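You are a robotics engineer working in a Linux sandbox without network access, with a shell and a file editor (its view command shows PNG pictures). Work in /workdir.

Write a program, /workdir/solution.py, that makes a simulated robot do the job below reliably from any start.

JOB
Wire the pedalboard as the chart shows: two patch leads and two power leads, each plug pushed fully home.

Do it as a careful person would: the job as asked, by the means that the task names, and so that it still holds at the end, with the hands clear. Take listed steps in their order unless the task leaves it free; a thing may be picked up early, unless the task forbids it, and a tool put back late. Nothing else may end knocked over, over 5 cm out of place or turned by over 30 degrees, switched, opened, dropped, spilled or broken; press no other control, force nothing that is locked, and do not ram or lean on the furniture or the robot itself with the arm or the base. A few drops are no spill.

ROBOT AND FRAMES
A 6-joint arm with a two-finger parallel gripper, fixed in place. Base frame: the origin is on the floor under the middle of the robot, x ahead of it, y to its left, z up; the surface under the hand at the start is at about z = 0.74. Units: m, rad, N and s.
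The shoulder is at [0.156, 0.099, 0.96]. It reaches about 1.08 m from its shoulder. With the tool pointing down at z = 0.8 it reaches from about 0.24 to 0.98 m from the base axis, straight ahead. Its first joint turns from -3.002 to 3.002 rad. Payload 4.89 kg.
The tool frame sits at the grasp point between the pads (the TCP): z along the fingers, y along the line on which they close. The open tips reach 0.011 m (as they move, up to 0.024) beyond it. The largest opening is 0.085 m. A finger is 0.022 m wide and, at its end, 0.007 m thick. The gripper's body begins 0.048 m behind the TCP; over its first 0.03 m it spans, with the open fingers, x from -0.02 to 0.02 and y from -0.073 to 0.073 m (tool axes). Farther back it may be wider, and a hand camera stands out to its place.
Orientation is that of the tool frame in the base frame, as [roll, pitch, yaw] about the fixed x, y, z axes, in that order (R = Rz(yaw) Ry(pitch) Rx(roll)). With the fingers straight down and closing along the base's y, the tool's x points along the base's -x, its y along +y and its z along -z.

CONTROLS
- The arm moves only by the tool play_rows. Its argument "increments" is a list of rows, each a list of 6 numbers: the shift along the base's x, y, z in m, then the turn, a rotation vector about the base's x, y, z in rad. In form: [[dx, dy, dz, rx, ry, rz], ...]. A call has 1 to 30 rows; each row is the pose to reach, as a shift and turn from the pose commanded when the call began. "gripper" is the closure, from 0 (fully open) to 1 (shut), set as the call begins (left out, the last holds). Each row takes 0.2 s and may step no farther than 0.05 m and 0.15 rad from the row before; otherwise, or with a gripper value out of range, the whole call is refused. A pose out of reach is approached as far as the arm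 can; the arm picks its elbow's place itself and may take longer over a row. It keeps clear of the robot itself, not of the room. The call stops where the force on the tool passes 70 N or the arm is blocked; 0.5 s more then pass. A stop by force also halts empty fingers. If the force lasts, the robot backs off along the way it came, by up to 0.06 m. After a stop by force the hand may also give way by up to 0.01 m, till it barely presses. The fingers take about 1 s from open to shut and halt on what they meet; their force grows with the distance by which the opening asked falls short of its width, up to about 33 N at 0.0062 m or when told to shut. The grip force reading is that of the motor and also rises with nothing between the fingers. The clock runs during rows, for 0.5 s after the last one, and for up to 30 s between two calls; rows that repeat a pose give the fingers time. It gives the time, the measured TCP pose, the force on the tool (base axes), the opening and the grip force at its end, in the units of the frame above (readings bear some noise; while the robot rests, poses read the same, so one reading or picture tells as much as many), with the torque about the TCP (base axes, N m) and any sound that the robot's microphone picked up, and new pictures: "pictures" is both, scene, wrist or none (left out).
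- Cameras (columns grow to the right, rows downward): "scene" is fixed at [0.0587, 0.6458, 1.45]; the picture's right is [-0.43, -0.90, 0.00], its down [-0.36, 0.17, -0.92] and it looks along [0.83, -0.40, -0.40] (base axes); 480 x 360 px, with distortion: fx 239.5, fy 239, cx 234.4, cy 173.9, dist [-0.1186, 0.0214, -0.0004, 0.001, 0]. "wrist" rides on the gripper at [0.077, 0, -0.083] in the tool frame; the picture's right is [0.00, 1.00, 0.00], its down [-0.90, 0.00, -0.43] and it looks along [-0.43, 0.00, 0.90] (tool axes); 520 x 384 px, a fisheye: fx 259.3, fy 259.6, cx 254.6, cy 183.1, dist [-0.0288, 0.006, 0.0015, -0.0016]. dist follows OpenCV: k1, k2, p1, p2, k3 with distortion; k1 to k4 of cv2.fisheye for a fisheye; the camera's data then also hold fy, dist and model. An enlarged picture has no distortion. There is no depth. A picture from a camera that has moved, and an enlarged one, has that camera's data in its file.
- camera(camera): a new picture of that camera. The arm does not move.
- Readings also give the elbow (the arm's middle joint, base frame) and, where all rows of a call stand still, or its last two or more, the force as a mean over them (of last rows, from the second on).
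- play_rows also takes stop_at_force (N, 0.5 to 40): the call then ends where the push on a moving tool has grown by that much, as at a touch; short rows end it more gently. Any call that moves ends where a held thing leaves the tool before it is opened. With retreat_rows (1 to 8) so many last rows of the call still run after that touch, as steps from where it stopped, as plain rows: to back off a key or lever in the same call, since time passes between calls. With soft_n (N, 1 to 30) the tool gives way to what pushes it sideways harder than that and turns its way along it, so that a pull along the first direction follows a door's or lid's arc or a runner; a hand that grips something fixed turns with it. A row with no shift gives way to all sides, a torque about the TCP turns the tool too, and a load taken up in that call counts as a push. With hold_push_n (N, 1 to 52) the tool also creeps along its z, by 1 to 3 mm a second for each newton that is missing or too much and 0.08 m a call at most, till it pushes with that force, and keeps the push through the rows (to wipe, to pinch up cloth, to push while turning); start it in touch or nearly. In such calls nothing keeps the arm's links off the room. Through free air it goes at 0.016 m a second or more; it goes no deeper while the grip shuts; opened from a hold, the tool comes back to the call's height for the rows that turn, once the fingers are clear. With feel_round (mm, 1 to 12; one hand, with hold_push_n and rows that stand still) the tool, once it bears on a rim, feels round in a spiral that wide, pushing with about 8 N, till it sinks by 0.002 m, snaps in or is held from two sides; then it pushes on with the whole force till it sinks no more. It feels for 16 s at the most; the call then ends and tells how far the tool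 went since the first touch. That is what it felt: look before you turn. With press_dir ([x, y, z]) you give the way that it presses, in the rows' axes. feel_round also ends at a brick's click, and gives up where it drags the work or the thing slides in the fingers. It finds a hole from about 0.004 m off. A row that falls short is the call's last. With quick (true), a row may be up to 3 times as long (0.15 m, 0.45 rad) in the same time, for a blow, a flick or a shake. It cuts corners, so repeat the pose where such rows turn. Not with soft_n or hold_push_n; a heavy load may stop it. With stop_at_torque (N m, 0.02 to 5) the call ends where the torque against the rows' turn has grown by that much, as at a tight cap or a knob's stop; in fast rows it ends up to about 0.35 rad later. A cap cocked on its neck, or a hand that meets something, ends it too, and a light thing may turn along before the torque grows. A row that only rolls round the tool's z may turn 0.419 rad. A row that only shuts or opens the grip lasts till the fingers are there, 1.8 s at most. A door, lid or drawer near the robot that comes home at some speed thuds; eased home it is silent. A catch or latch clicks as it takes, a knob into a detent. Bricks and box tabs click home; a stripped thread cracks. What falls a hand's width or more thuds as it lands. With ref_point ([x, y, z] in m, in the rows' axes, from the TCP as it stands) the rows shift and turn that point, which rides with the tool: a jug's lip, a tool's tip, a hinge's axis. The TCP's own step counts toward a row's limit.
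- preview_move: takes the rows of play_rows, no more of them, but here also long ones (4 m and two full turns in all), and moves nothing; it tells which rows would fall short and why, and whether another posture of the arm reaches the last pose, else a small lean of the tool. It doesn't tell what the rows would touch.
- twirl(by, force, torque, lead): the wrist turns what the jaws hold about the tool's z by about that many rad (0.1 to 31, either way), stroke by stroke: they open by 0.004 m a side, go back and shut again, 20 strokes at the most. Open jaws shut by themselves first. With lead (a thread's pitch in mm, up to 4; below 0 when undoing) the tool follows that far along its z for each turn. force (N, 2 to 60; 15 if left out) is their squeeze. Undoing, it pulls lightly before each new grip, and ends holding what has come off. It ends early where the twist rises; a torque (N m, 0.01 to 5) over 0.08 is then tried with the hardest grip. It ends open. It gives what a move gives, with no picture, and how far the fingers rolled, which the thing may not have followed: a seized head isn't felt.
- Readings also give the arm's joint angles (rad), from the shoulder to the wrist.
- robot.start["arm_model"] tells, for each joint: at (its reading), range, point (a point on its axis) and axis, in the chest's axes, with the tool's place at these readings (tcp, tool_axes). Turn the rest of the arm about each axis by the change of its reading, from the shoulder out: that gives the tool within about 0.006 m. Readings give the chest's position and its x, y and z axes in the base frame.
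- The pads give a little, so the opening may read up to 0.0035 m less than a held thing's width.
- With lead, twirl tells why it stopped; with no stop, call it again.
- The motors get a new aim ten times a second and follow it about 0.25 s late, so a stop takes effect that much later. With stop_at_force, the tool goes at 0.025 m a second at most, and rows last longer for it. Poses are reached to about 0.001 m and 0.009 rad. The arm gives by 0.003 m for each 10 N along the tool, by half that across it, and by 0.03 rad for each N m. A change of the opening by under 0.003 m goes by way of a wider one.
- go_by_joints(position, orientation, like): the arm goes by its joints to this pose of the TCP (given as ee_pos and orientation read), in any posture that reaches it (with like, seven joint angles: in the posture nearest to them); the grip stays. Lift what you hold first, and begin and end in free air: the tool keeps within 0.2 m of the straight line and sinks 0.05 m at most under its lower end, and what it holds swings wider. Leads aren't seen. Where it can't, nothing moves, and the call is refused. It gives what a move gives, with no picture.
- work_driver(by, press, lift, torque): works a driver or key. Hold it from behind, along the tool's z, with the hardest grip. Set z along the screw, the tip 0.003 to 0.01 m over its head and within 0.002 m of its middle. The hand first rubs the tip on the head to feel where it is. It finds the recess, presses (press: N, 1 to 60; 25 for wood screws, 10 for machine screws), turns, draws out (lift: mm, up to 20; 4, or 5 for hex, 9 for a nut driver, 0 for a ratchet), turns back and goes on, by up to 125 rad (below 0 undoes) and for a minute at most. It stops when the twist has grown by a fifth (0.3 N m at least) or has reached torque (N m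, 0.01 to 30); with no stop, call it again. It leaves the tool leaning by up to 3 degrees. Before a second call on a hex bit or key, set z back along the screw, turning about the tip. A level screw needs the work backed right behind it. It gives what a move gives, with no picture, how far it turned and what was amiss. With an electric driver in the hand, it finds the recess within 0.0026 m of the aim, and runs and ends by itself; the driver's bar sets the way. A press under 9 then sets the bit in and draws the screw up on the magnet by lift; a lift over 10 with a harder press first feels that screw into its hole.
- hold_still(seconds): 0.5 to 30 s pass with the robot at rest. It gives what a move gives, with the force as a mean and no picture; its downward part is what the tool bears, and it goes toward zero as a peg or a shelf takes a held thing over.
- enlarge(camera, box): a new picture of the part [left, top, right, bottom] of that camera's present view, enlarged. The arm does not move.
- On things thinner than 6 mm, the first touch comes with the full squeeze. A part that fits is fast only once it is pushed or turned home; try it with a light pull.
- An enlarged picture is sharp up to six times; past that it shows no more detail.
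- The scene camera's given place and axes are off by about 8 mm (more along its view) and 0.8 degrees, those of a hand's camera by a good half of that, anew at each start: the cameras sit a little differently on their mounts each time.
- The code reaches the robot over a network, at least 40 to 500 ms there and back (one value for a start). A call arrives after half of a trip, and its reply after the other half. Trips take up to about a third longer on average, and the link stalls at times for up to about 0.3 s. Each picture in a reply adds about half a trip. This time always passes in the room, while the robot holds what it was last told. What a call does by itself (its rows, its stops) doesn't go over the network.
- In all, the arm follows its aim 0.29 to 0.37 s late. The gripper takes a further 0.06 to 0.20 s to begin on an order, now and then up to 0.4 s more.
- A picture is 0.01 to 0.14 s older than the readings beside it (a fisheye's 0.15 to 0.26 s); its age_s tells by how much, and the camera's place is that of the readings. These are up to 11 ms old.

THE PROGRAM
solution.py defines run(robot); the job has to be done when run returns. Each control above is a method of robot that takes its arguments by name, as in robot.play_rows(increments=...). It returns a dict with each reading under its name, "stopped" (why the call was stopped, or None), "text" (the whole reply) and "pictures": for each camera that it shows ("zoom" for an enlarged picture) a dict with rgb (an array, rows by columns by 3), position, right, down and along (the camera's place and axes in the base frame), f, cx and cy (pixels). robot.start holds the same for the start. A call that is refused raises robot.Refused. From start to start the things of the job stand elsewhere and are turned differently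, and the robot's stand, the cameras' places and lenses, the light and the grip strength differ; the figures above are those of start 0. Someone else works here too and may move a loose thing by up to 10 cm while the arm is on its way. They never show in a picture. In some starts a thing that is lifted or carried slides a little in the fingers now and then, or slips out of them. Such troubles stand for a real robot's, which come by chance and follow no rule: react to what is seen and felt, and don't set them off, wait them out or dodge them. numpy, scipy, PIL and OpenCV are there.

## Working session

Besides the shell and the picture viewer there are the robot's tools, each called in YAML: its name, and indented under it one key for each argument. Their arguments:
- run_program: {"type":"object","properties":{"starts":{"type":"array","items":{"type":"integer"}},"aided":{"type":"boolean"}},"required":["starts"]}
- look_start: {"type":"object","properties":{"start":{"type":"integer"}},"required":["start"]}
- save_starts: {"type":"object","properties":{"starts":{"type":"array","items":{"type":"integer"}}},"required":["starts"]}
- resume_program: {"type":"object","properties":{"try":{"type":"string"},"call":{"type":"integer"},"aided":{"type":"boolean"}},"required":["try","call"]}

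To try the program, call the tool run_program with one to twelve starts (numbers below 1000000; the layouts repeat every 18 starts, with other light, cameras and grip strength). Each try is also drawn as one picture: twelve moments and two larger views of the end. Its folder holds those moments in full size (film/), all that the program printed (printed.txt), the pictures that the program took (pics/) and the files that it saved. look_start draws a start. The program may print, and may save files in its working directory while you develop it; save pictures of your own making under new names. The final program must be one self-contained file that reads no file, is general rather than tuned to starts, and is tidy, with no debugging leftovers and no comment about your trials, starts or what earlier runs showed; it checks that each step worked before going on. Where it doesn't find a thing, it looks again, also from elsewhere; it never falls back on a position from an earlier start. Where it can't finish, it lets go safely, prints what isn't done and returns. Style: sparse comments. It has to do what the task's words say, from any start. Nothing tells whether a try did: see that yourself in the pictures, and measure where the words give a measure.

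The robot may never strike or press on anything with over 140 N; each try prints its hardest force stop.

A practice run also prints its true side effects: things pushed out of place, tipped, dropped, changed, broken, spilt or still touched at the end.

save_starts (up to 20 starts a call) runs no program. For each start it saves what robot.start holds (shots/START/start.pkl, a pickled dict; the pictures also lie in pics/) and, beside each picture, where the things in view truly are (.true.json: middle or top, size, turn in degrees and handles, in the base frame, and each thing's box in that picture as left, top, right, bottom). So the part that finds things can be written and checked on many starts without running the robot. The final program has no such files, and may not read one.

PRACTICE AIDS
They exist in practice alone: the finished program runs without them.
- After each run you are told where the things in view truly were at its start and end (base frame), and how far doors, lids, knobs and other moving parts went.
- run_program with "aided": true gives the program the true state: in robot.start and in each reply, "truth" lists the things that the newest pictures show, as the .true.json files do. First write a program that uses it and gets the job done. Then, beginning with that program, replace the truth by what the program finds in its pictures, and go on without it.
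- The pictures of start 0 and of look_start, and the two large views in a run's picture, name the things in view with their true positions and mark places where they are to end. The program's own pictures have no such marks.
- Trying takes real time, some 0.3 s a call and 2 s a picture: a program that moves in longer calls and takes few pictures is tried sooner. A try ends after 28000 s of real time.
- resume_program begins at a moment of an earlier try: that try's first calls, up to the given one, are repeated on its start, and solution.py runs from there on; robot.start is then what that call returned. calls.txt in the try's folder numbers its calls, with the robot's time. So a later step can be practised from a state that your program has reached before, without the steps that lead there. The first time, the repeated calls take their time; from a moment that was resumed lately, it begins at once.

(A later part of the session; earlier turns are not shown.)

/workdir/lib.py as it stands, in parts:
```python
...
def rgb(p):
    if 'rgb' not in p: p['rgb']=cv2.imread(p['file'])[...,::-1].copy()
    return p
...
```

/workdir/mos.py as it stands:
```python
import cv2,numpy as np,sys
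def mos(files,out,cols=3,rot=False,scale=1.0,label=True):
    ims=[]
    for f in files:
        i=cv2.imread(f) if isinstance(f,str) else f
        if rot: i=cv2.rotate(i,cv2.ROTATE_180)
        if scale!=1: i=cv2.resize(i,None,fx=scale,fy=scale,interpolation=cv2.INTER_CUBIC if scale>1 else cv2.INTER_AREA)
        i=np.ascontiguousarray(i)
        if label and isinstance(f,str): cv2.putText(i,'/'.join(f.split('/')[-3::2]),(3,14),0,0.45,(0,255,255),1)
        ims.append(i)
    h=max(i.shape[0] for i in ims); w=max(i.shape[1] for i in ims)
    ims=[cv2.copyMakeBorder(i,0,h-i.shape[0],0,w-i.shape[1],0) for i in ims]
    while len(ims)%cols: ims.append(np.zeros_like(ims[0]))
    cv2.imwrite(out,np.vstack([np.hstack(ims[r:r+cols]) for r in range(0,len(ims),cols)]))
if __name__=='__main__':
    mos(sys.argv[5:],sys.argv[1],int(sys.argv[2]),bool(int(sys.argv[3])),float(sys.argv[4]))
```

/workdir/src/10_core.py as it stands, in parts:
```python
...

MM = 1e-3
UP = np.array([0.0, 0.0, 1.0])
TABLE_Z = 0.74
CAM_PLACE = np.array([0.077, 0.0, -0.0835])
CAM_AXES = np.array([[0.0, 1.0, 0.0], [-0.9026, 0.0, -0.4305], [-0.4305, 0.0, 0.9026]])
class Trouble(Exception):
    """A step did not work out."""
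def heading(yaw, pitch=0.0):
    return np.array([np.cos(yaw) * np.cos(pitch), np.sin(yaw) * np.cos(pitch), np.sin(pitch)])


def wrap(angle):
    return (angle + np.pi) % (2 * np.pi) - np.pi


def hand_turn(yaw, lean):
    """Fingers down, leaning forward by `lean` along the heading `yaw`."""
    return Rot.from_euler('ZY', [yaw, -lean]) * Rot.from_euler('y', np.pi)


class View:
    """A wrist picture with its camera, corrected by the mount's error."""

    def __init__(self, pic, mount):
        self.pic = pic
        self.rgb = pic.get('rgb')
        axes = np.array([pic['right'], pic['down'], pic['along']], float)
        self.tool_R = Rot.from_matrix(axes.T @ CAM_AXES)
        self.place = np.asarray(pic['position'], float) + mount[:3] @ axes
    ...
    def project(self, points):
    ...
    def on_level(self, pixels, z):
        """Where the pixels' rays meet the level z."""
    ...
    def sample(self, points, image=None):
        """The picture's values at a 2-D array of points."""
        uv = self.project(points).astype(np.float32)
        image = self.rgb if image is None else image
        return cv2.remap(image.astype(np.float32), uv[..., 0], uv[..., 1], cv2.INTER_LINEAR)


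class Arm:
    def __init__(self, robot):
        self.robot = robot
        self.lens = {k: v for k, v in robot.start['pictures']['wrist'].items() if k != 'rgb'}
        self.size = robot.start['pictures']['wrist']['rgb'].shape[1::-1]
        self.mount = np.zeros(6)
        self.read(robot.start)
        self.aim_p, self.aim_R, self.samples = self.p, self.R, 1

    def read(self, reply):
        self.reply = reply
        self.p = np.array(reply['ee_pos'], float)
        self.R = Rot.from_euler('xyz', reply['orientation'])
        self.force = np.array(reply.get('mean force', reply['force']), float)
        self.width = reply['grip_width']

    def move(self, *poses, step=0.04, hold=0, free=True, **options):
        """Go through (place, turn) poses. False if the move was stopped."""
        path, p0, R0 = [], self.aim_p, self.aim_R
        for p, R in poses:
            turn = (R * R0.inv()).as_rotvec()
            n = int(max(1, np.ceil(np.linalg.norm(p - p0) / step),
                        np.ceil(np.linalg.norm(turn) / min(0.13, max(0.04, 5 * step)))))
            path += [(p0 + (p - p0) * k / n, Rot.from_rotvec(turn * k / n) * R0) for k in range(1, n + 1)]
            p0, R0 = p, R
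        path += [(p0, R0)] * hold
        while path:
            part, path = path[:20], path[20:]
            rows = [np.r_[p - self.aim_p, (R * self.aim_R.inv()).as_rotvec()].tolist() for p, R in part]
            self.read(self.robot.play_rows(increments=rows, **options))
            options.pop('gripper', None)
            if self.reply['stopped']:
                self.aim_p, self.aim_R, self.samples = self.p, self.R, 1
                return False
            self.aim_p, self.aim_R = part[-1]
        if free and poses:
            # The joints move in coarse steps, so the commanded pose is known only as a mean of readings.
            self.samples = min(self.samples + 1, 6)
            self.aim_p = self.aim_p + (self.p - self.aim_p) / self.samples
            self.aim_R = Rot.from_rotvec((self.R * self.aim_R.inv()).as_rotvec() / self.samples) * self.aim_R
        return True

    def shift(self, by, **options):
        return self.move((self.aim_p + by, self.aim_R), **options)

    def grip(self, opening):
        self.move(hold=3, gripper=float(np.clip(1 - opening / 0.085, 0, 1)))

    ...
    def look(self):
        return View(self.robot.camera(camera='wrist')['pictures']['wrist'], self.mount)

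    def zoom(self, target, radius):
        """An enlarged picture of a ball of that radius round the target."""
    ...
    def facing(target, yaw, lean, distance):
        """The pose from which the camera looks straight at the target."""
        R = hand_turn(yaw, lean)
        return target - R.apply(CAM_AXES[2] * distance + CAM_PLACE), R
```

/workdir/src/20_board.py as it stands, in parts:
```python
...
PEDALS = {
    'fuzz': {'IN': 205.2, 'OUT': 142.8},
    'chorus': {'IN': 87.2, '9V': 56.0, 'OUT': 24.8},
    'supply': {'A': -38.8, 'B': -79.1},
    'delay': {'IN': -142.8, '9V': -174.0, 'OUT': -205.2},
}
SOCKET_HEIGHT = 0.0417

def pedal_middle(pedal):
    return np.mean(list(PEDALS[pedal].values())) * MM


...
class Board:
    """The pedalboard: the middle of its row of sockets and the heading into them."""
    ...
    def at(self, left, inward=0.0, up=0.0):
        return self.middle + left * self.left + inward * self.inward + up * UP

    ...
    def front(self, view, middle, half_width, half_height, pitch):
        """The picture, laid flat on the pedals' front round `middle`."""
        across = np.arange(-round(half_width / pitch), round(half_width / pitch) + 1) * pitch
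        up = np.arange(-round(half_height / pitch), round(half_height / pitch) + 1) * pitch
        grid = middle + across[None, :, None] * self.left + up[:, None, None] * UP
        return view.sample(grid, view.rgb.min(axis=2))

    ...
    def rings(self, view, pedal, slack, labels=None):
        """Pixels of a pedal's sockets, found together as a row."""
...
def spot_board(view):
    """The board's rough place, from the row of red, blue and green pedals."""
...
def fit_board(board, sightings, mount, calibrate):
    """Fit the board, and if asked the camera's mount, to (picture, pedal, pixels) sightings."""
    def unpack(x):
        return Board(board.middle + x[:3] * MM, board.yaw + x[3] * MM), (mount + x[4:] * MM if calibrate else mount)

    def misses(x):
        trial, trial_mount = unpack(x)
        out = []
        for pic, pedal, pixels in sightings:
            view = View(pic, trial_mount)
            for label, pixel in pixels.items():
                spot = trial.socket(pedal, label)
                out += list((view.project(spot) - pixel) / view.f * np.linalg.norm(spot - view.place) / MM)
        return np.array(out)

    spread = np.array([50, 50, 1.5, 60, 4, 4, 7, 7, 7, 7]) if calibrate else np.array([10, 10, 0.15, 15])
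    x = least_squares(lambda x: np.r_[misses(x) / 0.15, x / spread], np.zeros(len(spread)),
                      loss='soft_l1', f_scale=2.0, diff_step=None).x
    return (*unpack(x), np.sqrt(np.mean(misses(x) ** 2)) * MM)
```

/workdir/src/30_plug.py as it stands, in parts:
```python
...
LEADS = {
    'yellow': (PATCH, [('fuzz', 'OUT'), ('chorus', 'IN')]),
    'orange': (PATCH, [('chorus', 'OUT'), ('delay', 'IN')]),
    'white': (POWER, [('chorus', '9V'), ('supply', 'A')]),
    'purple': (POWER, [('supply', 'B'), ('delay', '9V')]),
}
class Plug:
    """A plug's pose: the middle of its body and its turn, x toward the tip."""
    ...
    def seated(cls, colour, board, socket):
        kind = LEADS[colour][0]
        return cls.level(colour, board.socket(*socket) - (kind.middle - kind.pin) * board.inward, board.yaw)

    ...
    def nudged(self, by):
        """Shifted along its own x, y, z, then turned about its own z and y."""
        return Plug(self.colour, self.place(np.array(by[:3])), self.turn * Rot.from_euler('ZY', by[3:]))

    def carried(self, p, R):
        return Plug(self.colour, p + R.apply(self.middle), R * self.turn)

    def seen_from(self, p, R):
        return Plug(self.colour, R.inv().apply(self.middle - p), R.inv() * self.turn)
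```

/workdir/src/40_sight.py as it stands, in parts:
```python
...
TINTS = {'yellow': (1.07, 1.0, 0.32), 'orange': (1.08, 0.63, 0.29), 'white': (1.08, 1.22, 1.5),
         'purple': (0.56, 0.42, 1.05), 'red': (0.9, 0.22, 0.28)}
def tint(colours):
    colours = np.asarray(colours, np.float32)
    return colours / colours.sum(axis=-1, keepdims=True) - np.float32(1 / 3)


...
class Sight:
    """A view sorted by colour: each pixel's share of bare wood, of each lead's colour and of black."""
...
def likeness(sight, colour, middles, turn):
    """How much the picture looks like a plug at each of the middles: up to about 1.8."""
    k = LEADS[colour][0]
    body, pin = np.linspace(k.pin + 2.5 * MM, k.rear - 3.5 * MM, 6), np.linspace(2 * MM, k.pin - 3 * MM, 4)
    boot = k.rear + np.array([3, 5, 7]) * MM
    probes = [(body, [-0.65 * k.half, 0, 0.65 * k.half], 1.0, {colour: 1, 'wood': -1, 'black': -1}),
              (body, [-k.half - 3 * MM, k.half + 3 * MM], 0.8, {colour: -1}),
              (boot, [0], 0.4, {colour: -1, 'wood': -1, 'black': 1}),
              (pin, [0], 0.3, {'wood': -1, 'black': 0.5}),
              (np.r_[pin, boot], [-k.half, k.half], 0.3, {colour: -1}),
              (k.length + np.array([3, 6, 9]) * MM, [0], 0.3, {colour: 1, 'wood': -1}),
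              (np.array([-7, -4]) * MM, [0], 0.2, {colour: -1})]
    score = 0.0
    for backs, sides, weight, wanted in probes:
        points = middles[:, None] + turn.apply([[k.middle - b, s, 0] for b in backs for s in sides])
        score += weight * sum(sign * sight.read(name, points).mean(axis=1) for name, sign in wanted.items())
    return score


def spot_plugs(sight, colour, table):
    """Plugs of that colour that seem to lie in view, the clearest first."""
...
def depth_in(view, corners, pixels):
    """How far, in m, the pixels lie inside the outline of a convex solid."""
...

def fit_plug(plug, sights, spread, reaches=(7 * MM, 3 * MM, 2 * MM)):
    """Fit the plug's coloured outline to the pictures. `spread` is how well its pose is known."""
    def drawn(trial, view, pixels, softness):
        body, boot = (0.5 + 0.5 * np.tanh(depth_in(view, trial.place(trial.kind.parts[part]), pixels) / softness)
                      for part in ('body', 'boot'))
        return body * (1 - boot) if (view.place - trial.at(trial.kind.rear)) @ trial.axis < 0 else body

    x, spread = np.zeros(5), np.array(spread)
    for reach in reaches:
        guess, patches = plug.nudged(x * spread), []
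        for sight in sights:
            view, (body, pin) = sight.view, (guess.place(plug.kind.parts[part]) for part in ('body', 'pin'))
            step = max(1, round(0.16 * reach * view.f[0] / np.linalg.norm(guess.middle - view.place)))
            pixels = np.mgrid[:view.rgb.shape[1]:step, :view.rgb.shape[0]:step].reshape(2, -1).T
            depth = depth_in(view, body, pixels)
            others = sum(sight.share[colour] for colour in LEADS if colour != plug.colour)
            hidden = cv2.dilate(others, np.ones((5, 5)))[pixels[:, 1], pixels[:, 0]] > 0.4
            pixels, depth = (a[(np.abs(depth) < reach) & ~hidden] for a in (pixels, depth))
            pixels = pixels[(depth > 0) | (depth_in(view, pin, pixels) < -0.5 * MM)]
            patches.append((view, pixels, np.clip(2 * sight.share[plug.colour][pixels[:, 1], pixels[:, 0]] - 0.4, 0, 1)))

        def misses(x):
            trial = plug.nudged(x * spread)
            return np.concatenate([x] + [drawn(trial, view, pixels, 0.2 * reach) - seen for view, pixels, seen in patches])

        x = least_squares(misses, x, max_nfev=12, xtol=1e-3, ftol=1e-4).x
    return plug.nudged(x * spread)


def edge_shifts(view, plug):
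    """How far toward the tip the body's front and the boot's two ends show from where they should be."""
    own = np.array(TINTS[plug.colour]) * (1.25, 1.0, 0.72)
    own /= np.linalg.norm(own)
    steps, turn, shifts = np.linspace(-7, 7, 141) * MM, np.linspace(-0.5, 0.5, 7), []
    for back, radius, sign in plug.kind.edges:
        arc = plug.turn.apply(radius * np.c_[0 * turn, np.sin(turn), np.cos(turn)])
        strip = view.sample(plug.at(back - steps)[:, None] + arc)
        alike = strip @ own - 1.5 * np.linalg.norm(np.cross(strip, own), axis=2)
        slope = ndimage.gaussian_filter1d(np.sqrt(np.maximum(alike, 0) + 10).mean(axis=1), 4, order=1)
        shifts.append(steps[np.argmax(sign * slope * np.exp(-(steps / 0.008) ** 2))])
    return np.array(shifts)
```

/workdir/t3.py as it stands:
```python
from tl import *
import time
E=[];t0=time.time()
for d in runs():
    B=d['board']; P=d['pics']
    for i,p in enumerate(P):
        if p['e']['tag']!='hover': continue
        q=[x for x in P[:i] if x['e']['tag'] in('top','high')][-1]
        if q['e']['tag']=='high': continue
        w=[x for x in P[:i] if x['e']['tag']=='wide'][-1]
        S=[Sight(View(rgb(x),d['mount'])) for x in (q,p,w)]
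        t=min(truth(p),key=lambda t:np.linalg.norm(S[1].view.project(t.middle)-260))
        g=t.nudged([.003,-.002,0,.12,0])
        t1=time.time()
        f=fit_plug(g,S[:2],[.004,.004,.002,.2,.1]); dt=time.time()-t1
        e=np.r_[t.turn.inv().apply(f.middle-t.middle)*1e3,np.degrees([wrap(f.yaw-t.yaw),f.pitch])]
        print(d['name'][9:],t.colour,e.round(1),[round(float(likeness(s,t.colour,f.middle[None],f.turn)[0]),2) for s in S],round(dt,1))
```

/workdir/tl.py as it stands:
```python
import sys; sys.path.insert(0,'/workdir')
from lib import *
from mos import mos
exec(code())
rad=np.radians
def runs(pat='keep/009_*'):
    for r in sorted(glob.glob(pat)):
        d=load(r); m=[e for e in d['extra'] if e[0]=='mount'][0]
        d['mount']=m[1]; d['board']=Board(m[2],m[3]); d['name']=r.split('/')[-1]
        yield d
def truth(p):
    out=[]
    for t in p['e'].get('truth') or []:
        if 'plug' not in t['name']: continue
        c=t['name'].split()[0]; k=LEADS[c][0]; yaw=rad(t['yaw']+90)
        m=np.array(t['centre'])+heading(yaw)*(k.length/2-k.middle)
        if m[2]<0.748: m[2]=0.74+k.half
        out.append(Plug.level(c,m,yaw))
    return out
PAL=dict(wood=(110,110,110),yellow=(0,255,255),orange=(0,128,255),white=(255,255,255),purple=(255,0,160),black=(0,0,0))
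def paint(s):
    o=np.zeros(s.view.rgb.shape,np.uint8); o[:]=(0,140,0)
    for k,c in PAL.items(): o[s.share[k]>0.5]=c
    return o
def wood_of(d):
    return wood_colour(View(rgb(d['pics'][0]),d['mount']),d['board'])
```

```bash
cd /workdir && python3 - <<'E'
s=open('src/20_board.py').read()
s=s.replace('SOCKET_HEIGHT = 0.0417','SOCKET_HEIGHT = 0.0412').replace('[50, 50, 1.5, 60,','[50, 50, 0.2, 60,').replace(', diff_step=None','')
open('src/20_board.py','w').write(s)
s=open('src/10_core.py').read()
s=s.replace('''class View:''','''def in_reach(p, R):
    wrist = p - 0.242 * R.apply(UP) - SHOULDER
    return np.hypot(np.hypot(wrist[0], wrist[1]) - 0.108, wrist[2]) < 0.79


class View:''',1).replace('''CAM_PLACE =''','''SHOULDER = np.array([0.06, 0.0, 0.96])
CAM_PLACE =''',1).replace('''MM = 1e-3
''','''MM, DEG = 1e-3, np.pi / 180
''')
open('src/10_core.py','w').write(s)
s=open('src/40_sight.py').read()
a=s.index('def fit_plug'); b=s.index('def edge_shifts')
s=s[:a]+'''def fit_plug(plug, sights, spread):
    """Fit the body's outline to the pictures. `spread` tells how well the pose is known, as in `nudged`."""
    def drawn(x, view, pixels, softness):
        trial = plug.nudged(x[:5] * spread)
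        body, boot = (depth_in(view, trial.place(plug.kind.parts[part]), pixels) for part in ('body', 'boot'))
        if (view.place - trial.at(plug.kind.rear)) @ trial.axis < 0:
            body = np.minimum(body, -boot)
        return 0.5 + 0.5 * np.tanh((body + x[5] * MM) / softness)

    def misses(x, patches, softness):
        return np.concatenate([x] + [drawn(x, view, pixels, softness) - seen for view, pixels, seen in patches])

    x, spread = np.zeros(6), np.array(spread)
    for reach in (6 * MM, 3 * MM, 2 * MM):
        guess, patches = plug.nudged(x[:5] * spread), []
        body, pin = (guess.place(plug.kind.parts[part]) for part in ('body', 'pin'))
        for sight in sights:
            view = sight.view
            step = max(1, round(0.16 * reach * view.f[0] / np.linalg.norm(guess.middle - view.place)))
            others = cv2.dilate(sum(sight.share[c] for c in LEADS if c != plug.colour), np.ones((5, 5)))
            pixels = np.argwhere(others.T[::step, ::step] < 0.4) * step
            depth = depth_in(view, body, pixels)
            pixels, depth = pixels[np.abs(depth) < reach], depth[np.abs(depth) < reach]
            pixels = pixels[(depth > 0) | (depth_in(view, pin, pixels) < -0.5 * MM)]
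            patches.append((view, pixels, np.clip(2 * sight.share[plug.colour].T[tuple(pixels.T)] - 0.4, 0, 1)))
        x = least_squares(misses, x, args=(patches, 0.2 * reach), max_nfev=12, xtol=1e-3, ftol=1e-4).x
    return plug.nudged(x[:5] * spread)


def mean_likeness(sights, plug):
    return np.mean([likeness(sight, plug.colour, plug.middle[None], plug.turn) for sight in sights])


def measure_plug(guess, sights, table):
    """The pose of the plug near the guess, from views of it from several sides; None if it is not there."""
    rest, best = table + guess.kind.half, (-np.inf, None)
    for sight in sights:
        near = [p for p in spot_plugs(sight, guess.colour, table) if np.linalg.norm(p.middle - guess.middle) < 0.035]
        for plug in near[:2] or [guess]:
            middles = sight.view.on_level(sight.view.project(plug.middle)[None], rest + np.arange(0, 0.045, 0.004)[:, None])
            scores = sum(likeness(other, guess.colour, middles, plug.turn) for other in sights)
            if scores.max() > best[0]:
                best = scores.max(), Plug(guess.colour, middles[scores.argmax()], plug.turn)
    plug = fit_plug(best[1], sights, [4 * MM, 4 * MM, 4 * MM, 0.2, 0.2])
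    if plug.middle[2] < rest + 2 * MM and abs(plug.pitch) < 4 * DEG:
        plug = fit_plug(Plug.level(plug.colour, [*plug.middle[:2], rest], plug.yaw), sights, [2 * MM, 2 * MM, 0, 0.1, 0])
    return plug if mean_likeness(sights, plug) > 0.55 else None


'''+s[b:]
s=s.replace("0.8, {colour: -1}),","0.8, {colour: -1, 'black': -0.4}),")
open('src/40_sight.py','w').write(s)
E
cat > src/50_clutter.py <<'E'


FINGER_HALF, FINGER_THICK, FINGER_REACH = 11 * MM, 7 * MM, 23.7 * MM
# The hand's outline in mm: height over the fingertips, half its depth, and its width beyond a pad.
HAND = np.array([(0, 11, 7), (8, 11, 13), (20, 13, 17), (30, 16, 29), (37, 18, 31), (46, 20, 38),
                 (55, 20, 44), (65, 20, 50), (75, 22, 56), (90, 40, 63)]) * MM


def hand_points(opening):
    """Points on the hand and under its camera, in the tool's frame."""
    points = [[x * depth, y * (opening / 2 + beyond), FINGER_REACH - height]
              for height, depth, beyond in HAND for x in (-1, 0, 1) for y in np.linspace(-1, 1, 7)]
    return np.array(points + [[x, y, -0.06] for x in (0.055, 0.08, 0.105) for y in (-0.025, 0, 0.025)])


def roof(board, seated, points):
    """The height that the pedals and the seated plugs reach at each point, with room to spare."""
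    left, inward = (points - board.middle) @ board.left, (points - board.middle) @ board.inward
    height = np.where((np.abs(left) < 0.244) & (inward > -0.005), np.where(inward > 0.012, 0.087, 0.071), -1.0)
    for (pedal, label), colour in seated.items():
        kind = LEADS[colour][0]
        under = (np.abs(left - PEDALS[pedal][label] * MM) < kind.half + 0.003) & (inward > kind.pin - kind.length - 0.008)
        height[under] = np.maximum(height[under], 0.051)
    return board.table + height


def intrusion(balls, middles, yaw, half_length, half_width):
    """For each middle: how many mm the worst of the balls reaches into a rectangle there, or too near it."""
    if not len(balls):
        return np.zeros(len(middles))
    offsets = balls[None, :, :2] - middles[:, None, :2]
    a = np.abs(offsets @ heading(yaw)[:2]) - half_length
    b = np.abs(offsets @ heading(yaw + np.pi / 2)[:2]) - half_width
    gap = np.hypot(np.maximum(a, 0), np.maximum(b, 0)) + np.minimum(np.maximum(a, b), 0)
    return np.clip((balls[:, 3] - gap).max(axis=1) / MM + 2, 0, 8)


def find_balls(sights, board, middle):
    """Cables and plugs round the middle, per colour, as rows of x, y, z, radius that the views agree on."""
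    span, heights = np.arange(-0.11, 0.11, 1.3 * MM), np.arange(-SOCKET_HEIGHT + MM, 0.018, 1.5 * MM)
    left, inward = (middle - board.middle) @ board.left + span, (middle - board.middle) @ board.inward + span
    grid = board.at(left[:, None, None, None], inward[:, None, None], heights[:, None])
    free = (np.abs(left) > 0.243)[:, None, None] | (inward < -0.006)[:, None]
    flat = grid.reshape(-1, len(heights), 3)
    pixels = [sight.view.project(flat).astype(np.float32) for sight in sights]
    read = lambda image, uv: cv2.remap(image, uv, None, cv2.INTER_LINEAR).reshape(grid.shape[:3])
    for sight, uv in zip(sights, pixels):
        free = free & (read(cv2.erode(sight.share['wood'], np.ones((2, 2))), uv) < 0.6)
    balls = {}
    for name in (*LEADS, 'rest'):
        radii = []
        for sight, uv in zip(sights, pixels):
            share = sight.share[name] if name in LEADS else 1 - sight.share['wood'] - sum(sight.share[c] for c in LEADS)
            scale = np.linalg.norm(middle - sight.view.place) / sight.view.f[0]
            depth = cv2.distanceTransform((share > 0.45).astype(np.uint8), cv2.DIST_L2, 3) * np.float32(scale)
            depth[ndimage.maximum_filter(depth, 2 * int(0.012 / scale) + 1) > 0.011] = 0
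            radii.append(read(depth, uv))
        radii = np.array(radii)
        shown = radii > 0.1 * MM
        radius = np.where(shown, radii, 1).min(axis=0) * (free & (shown.sum(axis=0) >= len(sights) - (name in LEADS)))
        core = ((radius > (0.8 if name in LEADS else 1.5) * MM) & (radius >= 0.75 * ndimage.maximum_filter(radius, 5))
                & (radius >= ndimage.maximum_filter(radius, (1, 1, 7))))
        balls[name] = np.c_[grid[core], np.maximum(radius[core], 2 * MM)]
    return balls


def trace_cable(plug, balls):
    """Points along the plug's own cable, some 5 mm apart."""
    line, way, squash = [plug.at(plug.kind.length)], -plug.axis, np.array([1, 1, 0.4])
    while len(line) < 26:
        offsets = (balls[:, :3] - line[-1]) * squash
        distance, ahead = np.linalg.norm(offsets, axis=1), offsets @ way
        onward = np.nonzero((distance > 0.0045) & (distance < 0.022) & (ahead > 0.78 * distance))[0]
        if not len(onward):
            break
        nearest = onward[np.argmin(distance[onward] + 3 * np.linalg.norm(np.cross(offsets[onward], way), axis=1))]
        line.append(balls[np.linalg.norm(offsets - offsets[nearest], axis=1) < 0.0025, :3].mean(axis=0))
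        way = (line[-1] - line[max(-3, -len(line))]) * squash
        way /= np.linalg.norm(way)
    return np.array(line)


class Grip:
    """A hold on a lead at `point`, `along` behind the plug's tip.

    The hand comes down at `entry` beside its place, so that it pushes hanging cables aside, and leaves
    that way. It then slides the plug by `slide` and `turn`. Only a `final` hold is fit for plugging in.
    """

    def __init__(self, point, yaw, along, radius, bottom, cost, lean=0.0, final=False):
        self.point, self.yaw, self.along, self.radius = point, yaw, along, radius
        self.bottom, self.cost, self.lean, self.final = bottom, cost, lean, final
        self.opening = 2 * radius + 0.008
        self.shoulder = point[2] + max(radius, 0.004) + 0.002
        self.R = hand_turn(yaw, lean)
        below = point[2] - bottom - FINGER_HALF * np.sin(abs(lean))
        self.p = point + self.R.apply(UP) * (below / np.cos(lean) - FINGER_REACH)
        self.entry, self.slide, self.turn = np.zeros(3), np.zeros(3), 0.0

    @classmethod
    def for_plugging(cls, plug, back, lean, cost=0.0):
        point = plug.at(back)
        return cls(point, plug.yaw, back, plug.kind.half, point[2] - plug.kind.half + 0.8 * MM, cost, lean, True)


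class Clutter:
    """What lies and hangs round a loose plug, and how best to get the plug out of it."""

    def __init__(self, plug, sights, board, seated):
        self.plug, self.sights, self.board, self.seated = plug, sights, board, seated
        kind, by_colour = plug.kind, find_balls(sights, board, plug.middle)
        self.cable = trace_cable(plug, by_colour[plug.colour])
        self.backs = kind.length + np.r_[0, np.cumsum(np.linalg.norm(np.diff(self.cable[:, :2], axis=0), axis=1))]
        self.balls = np.vstack(list(by_colour.values()))
        same = np.concatenate([[name in (plug.colour, 'rest', 'white')] * len(rows) for name, rows in by_colour.items()])
        # Balls that belong to this plug or its cable get their distance behind the tip.
        backs = np.r_[np.arange(0, kind.length, 2 * MM), np.arange(kind.length, self.backs[-1] + MM, 2 * MM)]
        line = np.where((backs <= kind.length)[:, None], plug.at(backs),
                        np.transpose([np.interp(backs, self.backs, c) for c in self.cable.T]))
        width = np.where((backs > kind.pin - 0.002) & (backs < kind.rear + 0.002), kind.half + 0.5 * MM, 3.7 * MM)
        gaps = np.linalg.norm((self.balls[:, None, :3] - line) * [1, 1, 0.3], axis=2) - width
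        self.along = np.where((same > 0) & (gaps.min(axis=1) < 0), backs[gaps.argmin(axis=1)], np.inf)

    def in_the_way(self, grip, above=-np.inf, below=np.inf):
        z, radius = self.balls[:, 2], self.balls[:, 3]
        top = np.where((z < self.board.table + 0.0045) & (radius < 0.0035), self.board.table + 0.005, z + radius)
        return self.balls[(np.abs(self.along - grip.along) > 0.075) & (top > above) & (z < below)]

    def bumps(self, grip, shifts, turn=0.0):
        """For each shift: whether the hand would meet a pedal or a seated plug."""
        points = grip.p + grip.R.apply(hand_points(grip.opening)) - grip.point
        points = Rot.from_euler('z', turn).apply(points) + (grip.point + shifts)[:, None]
        return (points[..., 2] < roof(self.board, self.seated, points)).any(axis=1)

    def grips(self):
        plug, kind, table = self.plug, self.plug.kind, self.board.table
        ahead = lambda yaw: self.board.yaw + wrap(2 * (yaw - self.board.yaw)) / 2

        def tow(point, yaw, along, radius, clear, cost):
            point = np.r_[point[:2], max(point[2], table + radius)]
            return Grip(point, ahead(yaw), along, radius, max(table + clear, point[2] - 0.006), cost)

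        if abs(wrap(plug.yaw)) < 135 * DEG and -10 * DEG < plug.pitch < 10 * DEG:
            for i, back in enumerate(kind.holds):
                for lean, cost in ((12, 0), (20, 2)):
                    yield Grip.for_plugging(plug, back, lean * DEG + max(plug.pitch, 0), cost + 0.4 * i)
        for back in (kind.middle, kind.pin + 0.006, kind.rear - 0.006):
            yield tow(plug.at(back), plug.yaw, back, kind.half, 0.8 * MM, 5.0)
            yield tow(plug.at(back), plug.yaw, back, kind.half, 5.4 * MM, 6.0)
        if kind.pin > 0.025:
            yield tow(plug.at(0.015), plug.yaw, 0.015, kind.pin_r, 0.8 * MM, 7.0)
        for i in range(3, len(self.cable) - 2):
            way = self.cable[i - 2] - self.cable[i + 2]
            yield tow(self.cable[i], np.arctan2(way[1], way[0]), self.backs[i], kind.cable_r, 0.4 * MM, 7.0 + 0.25 * i)

    def plan_entry(self, grip):
        offsets = np.array([[a, b, 0] for a in range(-24, 25, 8) for b in range(-32, 33, 4)]) * MM
        offsets = Rot.from_euler('z', grip.yaw).apply(offsets)
        size = grip.yaw, FINGER_HALF, grip.opening / 2 + FINGER_THICK
        costs = (3 * intrusion(self.in_the_way(grip, above=grip.shoulder), grip.point + offsets, *size)
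                 + 0.12 * np.linalg.norm(offsets, axis=1) / MM
                 + 100 * self.bumps(grip, offsets + (grip.shoulder - grip.bottom) * UP))
        grip.entry = offsets[costs.argmin()]
        low = self.in_the_way(grip, above=grip.bottom, below=grip.shoulder + 0.004)
        grip.cost += costs.min() + 3 * intrusion(low, grip.point[None], *size)[0]

    def plan_slide(self, grip):
        plug, kind, board = self.plug, self.plug.kind, self.board
        ways = np.array([np.zeros(3)] + [r * heading(a) for r in np.arange(0.01, 0.085, 0.01)
                                         for a in plug.yaw + np.arange(16) * np.pi / 8])
        askew, turns = wrap(board.yaw - plug.yaw), [0.0]
        if grip.along > kind.length + 0.03:
            i = np.searchsorted(self.backs, grip.along)
            pull = self.cable[i] - self.cable[i - 3]
            ways = ways[ways @ pull > 0.6 * np.linalg.norm(ways, axis=1) * np.linalg.norm(pull)]
        elif not grip.final:
            turns += [t for t in (askew / 2, np.clip(askew, -1.7, 1.7)) if abs(t) > 0.2 and abs(grip.yaw + t) < 135 * DEG]
        start, best = grip.entry + 0.006 * UP, np.inf
        for turn in turns:
            costs = 0.03 * np.linalg.norm(ways, axis=1) / MM + 0.5 * abs(turn)
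            for part in (0.25, 0.5, 0.75, 1):
                shifts = start + part * ways
                costs += 100 * self.bumps(grip, shifts, part * turn)
                costs += 0.4 * intrusion(self.in_the_way(grip, above=grip.bottom + 0.006), grip.point + shifts,
                                         grip.yaw + part * turn, FINGER_HALF, grip.radius + FINGER_THICK)
            swing = Rot.from_euler('z', turn)
            moved = Plug(plug.colour, grip.point + swing.apply(plug.middle - grip.point), swing * plug.turn)
            costs += (self.lifting_costs if grip.final else self.resting_costs)(grip, moved, grip.entry + ways)
            if costs.min() < best:
                best, grip.slide, grip.turn = costs.min(), ways[costs.argmin()], turn
        grip.cost += best

    def lifting_costs(self, grip, plug, shifts):
        """Anything over the plug's pin would be carried along."""
        over = self.in_the_way(grip, above=plug.middle[2] + 0.003)
        points = plug.at(np.linspace(0, plug.kind.length, 8)) + shifts[:, None]
        return (3 * intrusion(over, plug.at(grip.along / 2) + shifts, plug.yaw, grip.along / 2, plug.kind.half)
                + 100 * (roof(self.board, self.seated, points) > 0).any(axis=1))

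    def resting_costs(self, grip, plug, shifts):
        """A plug is best put down on bare wood, clear of everything and facing the board."""
        kind, board = plug.kind, self.board
        middles = plug.at(kind.rear / 2) + shifts
        away = (board.middle - middles) @ board.inward
        points = plug.at(np.linspace(0, kind.length, 6)) + shifts[:, None]
        bare = np.max([sight.read('wood', points) for sight in self.sights], axis=0).mean(axis=1)
        following = Grip.for_plugging(plug, kind.holds[0], 12 * DEG)
        return (0.8 * intrusion(self.balls[np.isinf(self.along)], middles, plug.yaw, kind.rear / 2 + 0.003, kind.half + 0.014)
                + 6 * self.bumps(following, shifts) + 3 * (1 - bare) + 150 * np.maximum(away - 0.2, 0)
                + 4 * max(abs(wrap(plug.yaw - board.yaw)) - 1.2, 0))

    def plan(self, doubt):
        """The best grip. `doubt` yields random extra costs, so that a plan that failed is not just repeated."""
        grips = [g for g in self.grips() if in_reach(g.p, g.R) and not self.bumps(g, np.zeros((1, 3)))[0]]
        for grip in grips:
            self.plan_entry(grip)
            grip.cost += doubt()
        best = None
        for grip in sorted(grips, key=lambda g: g.cost):
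            if best and best.cost < grip.cost:
                break
            self.plan_slide(grip)
            if not best or grip.cost < best.cost:
                best = grip
        return best if best and best.cost < 80 else None
E
cat > src/60_job.py <<'E'


class Job:
    def __init__(self, robot):
        self.arm = Arm(robot)
        self.board = None
        self.seated = {}
        self.lift_offs = {}
        self.phantoms = []
        self.random = np.random.default_rng(1)

    def travel(self, p, R, **options):
        """With an empty hand: up to a height that clears everything, over, and down."""
        arm, clear = self.arm, TABLE_Z + 0.125
        poses = [(np.r_[arm.aim_p[:2], clear], arm.aim_R)] if arm.aim_p[2] < clear - 0.005 else []
        if abs((R * arm.aim_R.inv()).as_rotvec()[2]) > 2.4:
            poses.append((np.r_[arm.aim_p[:2], max(clear, arm.aim_p[2])], hand_turn(0, 0.2)))
        if p[2] < clear - 0.005:
            poses.append((np.r_[p[:2], clear], R))
        if not arm.move(*poses, (p, R), **options):
            raise Trouble('the arm was stopped on its way')

    def look_down(self, target, offset, radius):
        """A picture of the target from that offset (inward, left, up), with the fingers out of the way."""
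        board = self.board
        place = target + np.dot(offset, [board.inward, board.left, UP])
        while True:
            R = hand_turn(board.yaw, max(0, np.arctan2((target - place) @ board.inward, offset[2]) - 8 * DEG))
            p = place - R.apply(CAM_PLACE)
            if in_reach(p, R):
                break
            place[:2] *= 0.99
        self.travel(p, R, hold=3)
        return Sight(self.arm.zoom(target, radius))

    def spot(self):
        for x, y, yaw in ((0.68, 0, 0), (0.6, 0.15, 0.25), (0.6, -0.15, -0.25), (0.52, 0, 0)):
            self.travel(np.array([x, y, TABLE_Z + 0.32]), hand_turn(yaw, 28 * DEG), hold=2)
            board = spot_board(self.arm.look())
            if board:
                return board
        raise Trouble('the pedalboard was not found')

    def survey(self):
        """Find the board, and from views of its sockets the camera's true place on the hand."""
        arm = self.arm
        for _ in range(3):
            board, sightings, miss = self.spot(), [], np.inf
            for pedal, yaw, lean, distance in (('chorus', 0, 30, 0.22), ('fuzz', -30, 35, 0.2), ('chorus', 35, 15, 0.19),
                                               ('supply', -35, 40, 0.28), ('delay', 30, 35, 0.2), ('delay', -10, 10, 0.27)):
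                target = board.at(pedal_middle(pedal))
                self.travel(*arm.facing(target, board.yaw + yaw * DEG, lean * DEG, distance))
                arm.rest()
                view = arm.zoom(target, 0.06 if sightings else 0.075)
                pixels = board.rings(view, pedal, 0.012 if len(sightings) > 1 else 0.03)
                if pixels:
                    sightings.append((view.pic, pedal, pixels))
                    board, arm.mount, miss = fit_board(board, sightings, np.zeros(6), True)
            if len(sightings) >= 5 and miss < 0.3 * MM:
                self.board = board
                return
            arm.mount = np.zeros(6)
        raise Trouble('the sockets could not be measured')

    def locate(self):
        """Measure the board's place again, since it is loose. The hand stays where it sees all sockets."""
        arm, board = self.arm, self.board
        for slack in (0.008, 0.03, 0.03):
            self.travel(*arm.facing(board.at(0, 0.05, 0.035), board.yaw, 29 * DEG, 0.31))
            arm.rest()
            sightings = []
            for pedal in ('fuzz', 'delay', 'chorus', 'supply'):
                labels = [label for label in PEDALS[pedal] if (pedal, label) not in self.seated]
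                if labels and len(sightings) < 2:
                    view = arm.zoom(board.at(pedal_middle(pedal)), 0.047 + slack)
                    pixels = board.rings(view, pedal, slack, labels)
                    sightings += [(view.pic, pedal, pixels)] if pixels else []
            if len(sightings) == 2:
                board, _, miss = fit_board(board, sightings, arm.mount, False)
                if miss < 0.7 * MM:
                    self.board = board
                    return
            board = self.spot()
        raise Trouble('the pedalboard was lost from sight')

    def open_sockets(self, colour):
        return [socket for socket in LEADS[colour][1] if socket not in self.seated]

    def is_seated(self, plug, view):
        """Whether what was seen is merely a seated plug in the line of sight."""
        ray = (plug.middle - view.place) / np.linalg.norm(plug.middle - view.place)
        return any(np.linalg.norm(np.cross(Plug.seated(colour, self.board, socket).middle - view.place, ray)) < 0.011
                   for socket, colour in self.seated.items())

    def find(self, colour, near):
        """The lead's loose plugs, the clearest first."""
        board, wanted, found = self.board, len(self.open_sockets(colour)), []
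        stations = sorted((0.24, 0, -0.24), key=lambda left: abs(left - near))
        stations = [(left, 0, 0.06) for left in stations] + [
            (left, side, 0.13) for side in (0.13, -0.13) for left in stations]
        for i, (left, side, back) in enumerate(stations):
            sight = self.look_down(board.at(left, -0.13, -0.036), (-back, side, 0.32), 0.165)
            for plug in spot_plugs(sight, colour, board.table):
                plug.score -= 0.3 * (abs((plug.middle - board.middle) @ board.left) > 0.42)
                if not self.is_seated(plug, sight.view) and all(np.linalg.norm(plug.middle - p) > 0.02 for p in self.phantoms):
                    found.append(plug)
            found.sort(key=lambda plug: -plug.score)
            found = [plug for j, plug in enumerate(found)
                     if all(np.linalg.norm(plug.middle - other.middle) > 0.6 * plug.kind.length for other in found[:j])]
            clear = [plug for plug in found if plug.score > 1.05]
            if len(clear) >= wanted or (clear and i >= 5):
                return clear[:wanted]
        return found[:1]

    def choose(self, colour, plugs):
        """The plug to take first and its socket, so that the lead neither crosses itself nor twists."""
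        board, sockets = self.board, self.open_sockets(colour)
        if len(sockets) == 1:
            return plugs[0], sockets[0]
        beside = lambda point: (point - board.socket(*sockets[0]) / 2 - board.socket(*sockets[1]) / 2) @ board.left
        if len(plugs) == 1:
            return plugs[0], sockets[int(beside(plugs[0].middle) < 0)]
        plugs = sorted(plugs, key=lambda plug: -beside(plug.middle))
        first = int(beside((plugs[0].middle + plugs[1].middle) / 2) > 0)
        return plugs[first], sockets[first]

    def study(self, guess):
        offsets = [(-0.02, 0.11, 0.22), (-0.16, 0, 0.2), (-0.02, -0.11, 0.22)]
        if (self.arm.p - guess.middle) @ self.board.left < 0:
            offsets.reverse()
        sights = [self.look_down(guess.middle, offset, 0.115) for offset in offsets]
        plug = measure_plug(guess, sights, self.board.table)
        if plug is None:
            self.phantoms.append(guess.middle)
            raise Trouble(f'a {guess.colour} plug was not where it seemed to be')
        return Clutter(plug, sights, self.board, self.seated)

    def take(self, plug, grip):
        """Close the fingers on the lead, and return the plug's pose in the hand."""
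        arm, level = self.arm, lambda z: (z - grip.bottom) * UP
        self.travel(grip.p + grip.entry + level(self.board.table + 0.055), grip.R, hold=3, gripper=closure(grip.opening))
        if grip.along < plug.kind.length:
            sight = Sight(arm.zoom(plug.middle, 0.045))
            seen = fit_plug(plug, [sight], [1.5 * MM, 1.5 * MM, 0, 0.03, 0])
            if np.linalg.norm(seen.middle - plug.middle) > 0.004 or mean_likeness([sight], seen) < 0.2:
                raise Trouble(f'the {plug.colour} plug has moved')
            grip.p, plug = grip.p + seen.middle - plug.middle, seen
        path = [(grip.p + grip.entry + level(grip.shoulder), grip.R), (grip.p + level(grip.shoulder), grip.R)]
        if arm.move(*path, step=0.005, stop_at_force=5, hold=1):
            arm.move((grip.p, grip.R), step=0.003, stop_at_force=4, hold=1, free=False)
        if np.linalg.norm(arm.p - grip.p) > 2.5 * MM:
            raise Trouble(f'something was in the way of the {plug.colour} plug')
        arm.grip(0)
        if not -2 * MM < arm.width - 2 * grip.radius < 2.2 * MM:
            arm.grip(grip.opening)
            raise Trouble(f'the {plug.colour} plug was not caught cleanly')
        return Plug(plug.colour, plug.seen_from(arm.p, arm.R).middle * [1, 0, 1],
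                    grip.R.inv() * Rot.from_euler('ZY', [grip.yaw, -plug.pitch]))

    def slide(self, grip):
        """Slide the held lead out from under whatever is over it."""
        swing, start = Rot.from_euler('z', grip.turn), grip.p + 0.006 * UP
        end = grip.point + swing.apply(start - grip.point) + grip.entry + grip.slide
        return self.arm.move((start, grip.R), (start + grip.entry, grip.R), (end, swing * grip.R), step=0.005, stop_at_force=5)

    def put_down(self, opening):
        arm = self.arm
        lowest = self.board.table + 1.2 * MM + np.max(-arm.aim_R.apply(hand_points(0)[:21])[:, 2])
        arm.move((np.r_[arm.aim_p[:2], lowest], arm.aim_R), step=0.004, stop_at_force=3, free=False)
        arm.grip(opening)

    def carry(self, p, R):
        """Take the held plug out from the board, over the other leads and to that pose."""
        arm, board = self.arm, self.board
        high = board.table + 0.082

        def outside(point):
            return np.r_[(point - max(0, (point - board.middle) @ board.inward + 0.065) * board.inward)[:2], high]

        return arm.move((np.r_[arm.aim_p[:2], high], arm.aim_R), (outside(arm.aim_p), arm.aim_R),
                        (outside(p), R), (p, R), step=0.04, stop_at_force=5)

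    def put_back(self, held, socket):
        """Lay a plug that would not go in down where it was lifted."""
        if self.arm.width > held.kind.half:
            self.carry(*self.lift_offs[socket])
            self.put_down(2 * held.kind.half + 0.008)

    def line_up(self, held, socket):
        """Bring the plug before its socket and look at both. Returns the socket's place and the plug's slip."""
        arm, board, kind = self.arm, self.board, held.kind
        R, mouth = Rot.from_euler('z', board.yaw) * held.turn.inv(), board.socket(*socket)
        if not self.carry(mouth - 0.013 * board.inward - R.apply(held.at(0)), R) or arm.width < kind.half:
            raise Trouble(f'the {held.colour} plug was held back or slipped out')
        arm.move((arm.aim_p, R), hold=3)
        plug = held.carried(arm.p, arm.R)
        view = arm.zoom(plug.at(kind.length / 2 - 0.006), kind.length / 2 + 0.01)
        ring, quality = board.ring(view, mouth, socket[1], 0.005)
        if quality < 0.55:
            raise Trouble(f'the socket {socket} was not seen before the plug')
        if is_draped(view, plug):
            raise Trouble(f'a cable lay over the {held.colour} plug')
        mouth += (ring - mouth) * (1 if np.linalg.norm(ring - mouth) > 2 * MM else 0.5)
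        return mouth, np.median(edge_shifts(view, plug))

    def push(self, held, mouth):
        """Push in small steps till the plug stops. Returns how deep its tip is."""
        arm, inward, pin = self.arm, self.board.inward, held.kind.pin
        depth = lambda: (held.carried(arm.p, arm.R).at(0) - mouth) @ inward
        start, R = mouth - arm.aim_R.apply(held.at(0)), arm.aim_R
        goals = np.r_[-0.003, 0.0025, np.arange(0.006, pin - 0.003, 0.007), pin + np.arange(0, 0.0085, 0.0012)]
        for goal in goals[goals > depth() + 0.5 * MM]:
            arm.move((start + goal * inward, R), step=0.004, hold=2, free=False)
            force = -arm.force @ inward
            if force > (16 if depth() > 0.004 else 8) or depth() > pin + 0.004:
                break
            aside = arm.force + force * inward
            if np.linalg.norm(aside) > 2:
                start += np.clip(0.15 * MM * aside, -MM, MM)
        return depth()

    def press(self, held, socket, mouth):
        """Push the held plug home and let go of it; draw it out again if it sticks."""
        arm, kind, inward = self.arm, held.kind, self.board.inward
        depth = self.push(held, mouth)
        if depth < kind.pin - 0.0015:
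            arm.shift(-(depth + 0.016) * inward, step=0.003, free=False)
            raise Trouble(f'the {held.colour} plug would not go into {socket}')
        arm.shift(-0.0015 * inward, free=False)
        arm.grip(2 * kind.half + 0.006)
        self.seated[socket] = held.colour
        arm.shift(0.03 * UP, step=0.01)

    def plug_in(self, held, socket):
        self.lift_offs[socket] = self.arm.aim_p, self.arm.aim_R
        try:
            mouth, slip = self.line_up(held, socket)
            self.press(held.nudged([slip, 0, 0, 0, 0]), socket, mouth)
        except Trouble:
            self.put_back(held, socket)
            raise

    def gap(self, socket):
        """How far a plug stands out from its home, as seen after `locate`; None if it is not in the socket."""
        plug = Plug.seated(self.seated[socket], self.board, socket)
        view = self.arm.zoom(plug.middle, 0.045)
        sight, outs = Sight(view), np.arange(0, plug.kind.pin + MM, MM)
        scores = likeness(sight, plug.colour, plug.middle - outs[:, None] * plug.axis, plug.turn)
        if scores.max() < 0.2:
            return None
        out = outs[scores.argmax()] if scores.max() > scores[0] + 0.25 else 0.0
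        return out - np.median(edge_shifts(view, plug.nudged([-out, 0, 0, 0, 0])))

    def make_sure(self, socket):
        """Look whether the plug is home, and push it again if not."""
        for _ in range(3):
            gap = self.gap(socket)
            if gap is not None and gap < 0.5 * MM:
                return
            plug = Plug.seated(self.seated[socket], self.board, socket)
            if gap is None:
                del self.seated[socket]
                raise Trouble(f'the {plug.colour} plug is not in {socket}')
            plug = plug.nudged([-gap, 0, 0, 0, 0])
            grip = Grip.for_plugging(plug, plug.kind.holds[0], 12 * DEG)
            grip.opening -= 0.002
            self.travel(grip.p + 0.025 * UP, grip.R, hold=2, gripper=closure(grip.opening))
            if self.arm.move((grip.p, grip.R), step=0.004, stop_at_force=5, hold=1):
                self.arm.grip(0)
                held = plug.seen_from(self.arm.p, self.arm.R)
                del self.seated[socket]
                try:
                    self.press(held, socket, self.board.socket(*socket))
                except Trouble:
                    self.put_back(held, socket)
                    raise
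            self.locate()

    def attempt(self, colour, failures):
        """One step on: either a plug goes into its socket or it is moved to where it can be taken."""
        sockets = self.open_sockets(colour)
        plugs = self.find(colour, np.mean([PEDALS[pedal][label] for pedal, label in LEADS[colour][1]]) * MM)
        if not plugs:
            self.phantoms = []
            raise Trouble(f'no loose {colour} plug was found')
        guess, socket = self.choose(colour, plugs)
        clutter = self.study(guess)
        grip = clutter.plan(lambda: self.random.uniform(0, 1.5 * failures))
        if grip is None:
            raise Trouble(f'the {colour} plug cannot be reached')
        held = self.take(clutter.plug, grip)
        if not self.slide(grip) or not grip.final:
            self.put_down(grip.opening)
            return
        self.plug_in(held, socket)
        self.locate()
        self.make_sure(socket)

    def recover(self, trouble):
        print('Trying again:', trouble)
        if self.arm.closure > 0.95:
            self.arm.grip(self.arm.width + 0.008)
        self.locate()

    def wire(self, colour):
        failures = 0
        while self.open_sockets(colour) and failures < 9:
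            before = len(self.seated)
            try:
                self.attempt(colour, failures)
            except Trouble as trouble:
                self.recover(trouble)
            failures = 0 if len(self.seated) > before else failures + 1

    def inspect(self):
        self.locate()
        for socket in list(self.seated):
            try:
                self.make_sure(socket)
            except Trouble as trouble:
                self.recover(trouble)

    def leave(self):
        arm = self.arm
        if arm.closure > 0.95:
            self.put_down(arm.width + 0.008)
        self.travel(np.array([0.6, 0.0, TABLE_Z + 0.3]), hand_turn(0, 20 * DEG))


def run(robot):
    job = Job(robot)
    try:
        job.survey()
        for _ in range(3):
            for colour in LEADS:
                job.wire(colour)
            job.inspect()
            if not any(job.open_sockets(colour) for colour in LEADS):
                break
    except (Trouble, robot.Refused) as trouble:
        print('Giving up:', trouble)
    try:
        job.leave()
    except (Trouble, robot.Refused) as trouble:
        print('The hand may not be clear:', trouble)
    missing = [f'{colour} into {" ".join(socket)}' for colour in LEADS for socket in job.open_sockets(colour)]
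    print('Not done: ' + ', '.join(missing) if missing else 'All eight plugs are home.')
E
python3 - <<'E'
s=open('/workdir/src/10_core.py').read()
s=s.replace('''def in_reach''','''def closure(opening):
    return float(np.clip(1 - opening / 0.085, 0, 1))


def in_reach''').replace("gripper=float(np.clip(1 - opening / 0.085, 0, 1)))","gripper=closure(opening))")
s=s.replace("        self.mount = np.zeros(6)\n","        self.mount, self.closure = np.zeros(6), 0.0\n")
s=s.replace("            options.pop('gripper', None)\n","            self.closure = options.pop('gripper', self.closure)\n")
open('/workdir/src/10_core.py','w').write(s)
s=open('/workdir/src/40_sight.py').read()
s+='''

def is_draped(view, plug):
    """Whether another lead's cable lies over the held plug's front."""
    backs, sides = np.arange(0, plug.kind.pin + 0.008, 0.5 * MM), np.linspace(-2.5, 2.5, 5) * MM
    strip = view.sample(plug.at(backs)[:, None] + sides[:, None] * plug.side + plug.kind.pin_r * UP) + 4
    hue, own = tint(strip / np.array([1.25, 1.0, 0.72])), tint(TINTS[plug.colour])
    for colour in LEADS:
        if colour not in (plug.colour, 'white'):
            apart = np.linalg.norm(hue - tint(TINTS[colour]), axis=2)
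            if ((apart < 0.07) & (apart < 0.5 * np.linalg.norm(hue - own, axis=2))).all(axis=1).sum() >= 5:
                return True
    return False
'''
open('/workdir/src/40_sight.py','w').write(s)
E
cat > t4.py <<'E'
from tl import *
for d in runs():
    o=[[],[]];B=d['board']
    for p in d['pics']:
        e=p['e']
        if e['tag']=='pre':
            c,m,q=p['e']['held']; v=View(rgb(p),d['mount'])
            i=d['log'].index(e); prev=[x for x in d['log'][:i] if 'ee_pos' in x][-1]
            if prev['grip_width']<.008: continue
            h=Plug(c,m,Rot.from_quat(q)).carried(np.array(prev['ee_pos']),Rot.from_euler('xyz',prev['orientation']))
            o[0].append(c[0]+str(int(is_draped(v,h))))
        if e['tag']=='seat':
            m,y,so,c=e['sock']; h=Plug.seated(c,Board(m,y),so); v=View(rgb(p),d['mount']); outs=np.arange(0,h.kind.pin+MM,MM)
            sc=likeness(Sight(v),c,h.middle-outs[:,None]*h.axis,h.turn)
            o[1].append(f"{c[0]}{np.median(edge_shifts(v,h))*1e3:.1f}/{sc[0]:.1f}/{sc.max():.1f}@{sc.argmax()}")
    print(d['name'],'pre',*o[0]); print('   seat',*o[1])
E
python3 t4.py; python3 t3.py | awk '{printf "%s | ", $0} NR%3==0{print ""}' | sed 's/\[[0-9.]*, [-0-9.]*, [-0-9.]*\] [0-9.]*//g'
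```

```text
009_start0 pre
   seat
009_start13 pre y0 y0 o0 o0 w0
   seat y0.7/1.1/1.1@0 y0.7/1.1/1.1@0 o0.6/1.0/1.0@0 o0.6/1.2/1.2@0 w-1.2/-1.0/-1.0@0
009_start15 pre y0 y0 o0 o0
   seat y0.7/1.2/1.2@0 y0.6/1.2/1.2@0 o0.5/1.2/1.2@0 o0.6/1.1/1.1@0
009_start16 pre y0 y0 o0 o0 w0 w0 p0 p0
   seat y0.7/1.1/1.1@0 y0.6/1.2/1.2@0 o0.6/1.1/1.1@0 o0.7/1.1/1.1@0 w0.2/1.3/1.3@0 w0.6/1.0/1.0@0 p0.1/1.2/1.2@0 p0.5/1.4/1.4@0
009_start5 pre y0 y0 o0 o0 w0 p0 p0
   seat y0.4/1.2/1.2@0 y0.7/1.2/1.2@0 o0.7/0.9/0.9@0 o0.7/1.1/1.1@0 w0.1/0.8/0.8@0 p0.1/1.2/1.2@0 p0.0/1.4/1.4@0
009_start7 pre y0 y0 o0 o1 w0
   seat y0.8/1.0/1.0@0 y0.7/1.0/1.0@0 o0.7/0.8/0.8@1 o-2.3/1.3/1.4@2 w-1.1/0.9/0.9@0
13 yellow [ 0.3 -0.5  2.1  0.3  1.2]  | 13 yellow [-0.8 -0.   2.7  0.3  0.5]  | 13 orange [-0.5  0.2  2.8  0.6 -0.3]  | 
13 white [-0.   0.3  3.3  0.9  1.8]  | 13 white [-0.2 -0.6  1.9  0.9 -0.2]  | 15 yellow [-0.8 -1.1  1.4 -0.1  0.2]  | 
15 yellow [-1.2  0.3  2.9  0.1 -0.5]  | 15 orange [-0.9 -0.8  2.6  0.4 -0.1]  | 15 white [-0.3 -0.6  1.8 -0.4  2.4]  | 
16 yellow [-1.   0.6  0.7 -0.1  1.1]  | 16 yellow [-0.3  0.6  1.3  0.3  1.3]  | 16 orange [-0.9 -0.3  1.   0.   1.5]  | 
16 white [-1.3  0.6  2.7  0.2 -0.5]  | 16 white [-0.8  0.3  2.2  0.6  0.7]  | 16 purple [-1.2 -0.8  2.3 -0.1  2.8]  | 
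5 yellow [-1.7  0.1  0.8 -0.1 -1.3]  | 5 yellow [-0.5  0.5 -0.4  0.4  1.5]  | 5 orange [-1.3 -0.8  0.8 -0.3  0.1]  | 
5 white [ 0.1  0.8 -0.3 -0.7  2.8]  | 5 purple [-0.6 -0.  -0.  -0.5  3.7]  | 7 yellow [-0.3  0.   1.4 -0.1 -0.2]  | 
7 yellow [-1.  -0.1  1.9  0.2 -1.8]  | 7 orange [-0.4  0.4  1.2  0.1  0.4]  | 7 white [-0.6  0.   2.7  0.3  0.8]  | 
7 white [-0.3  0.1  2.1 -0.1  0.4]  | 
```

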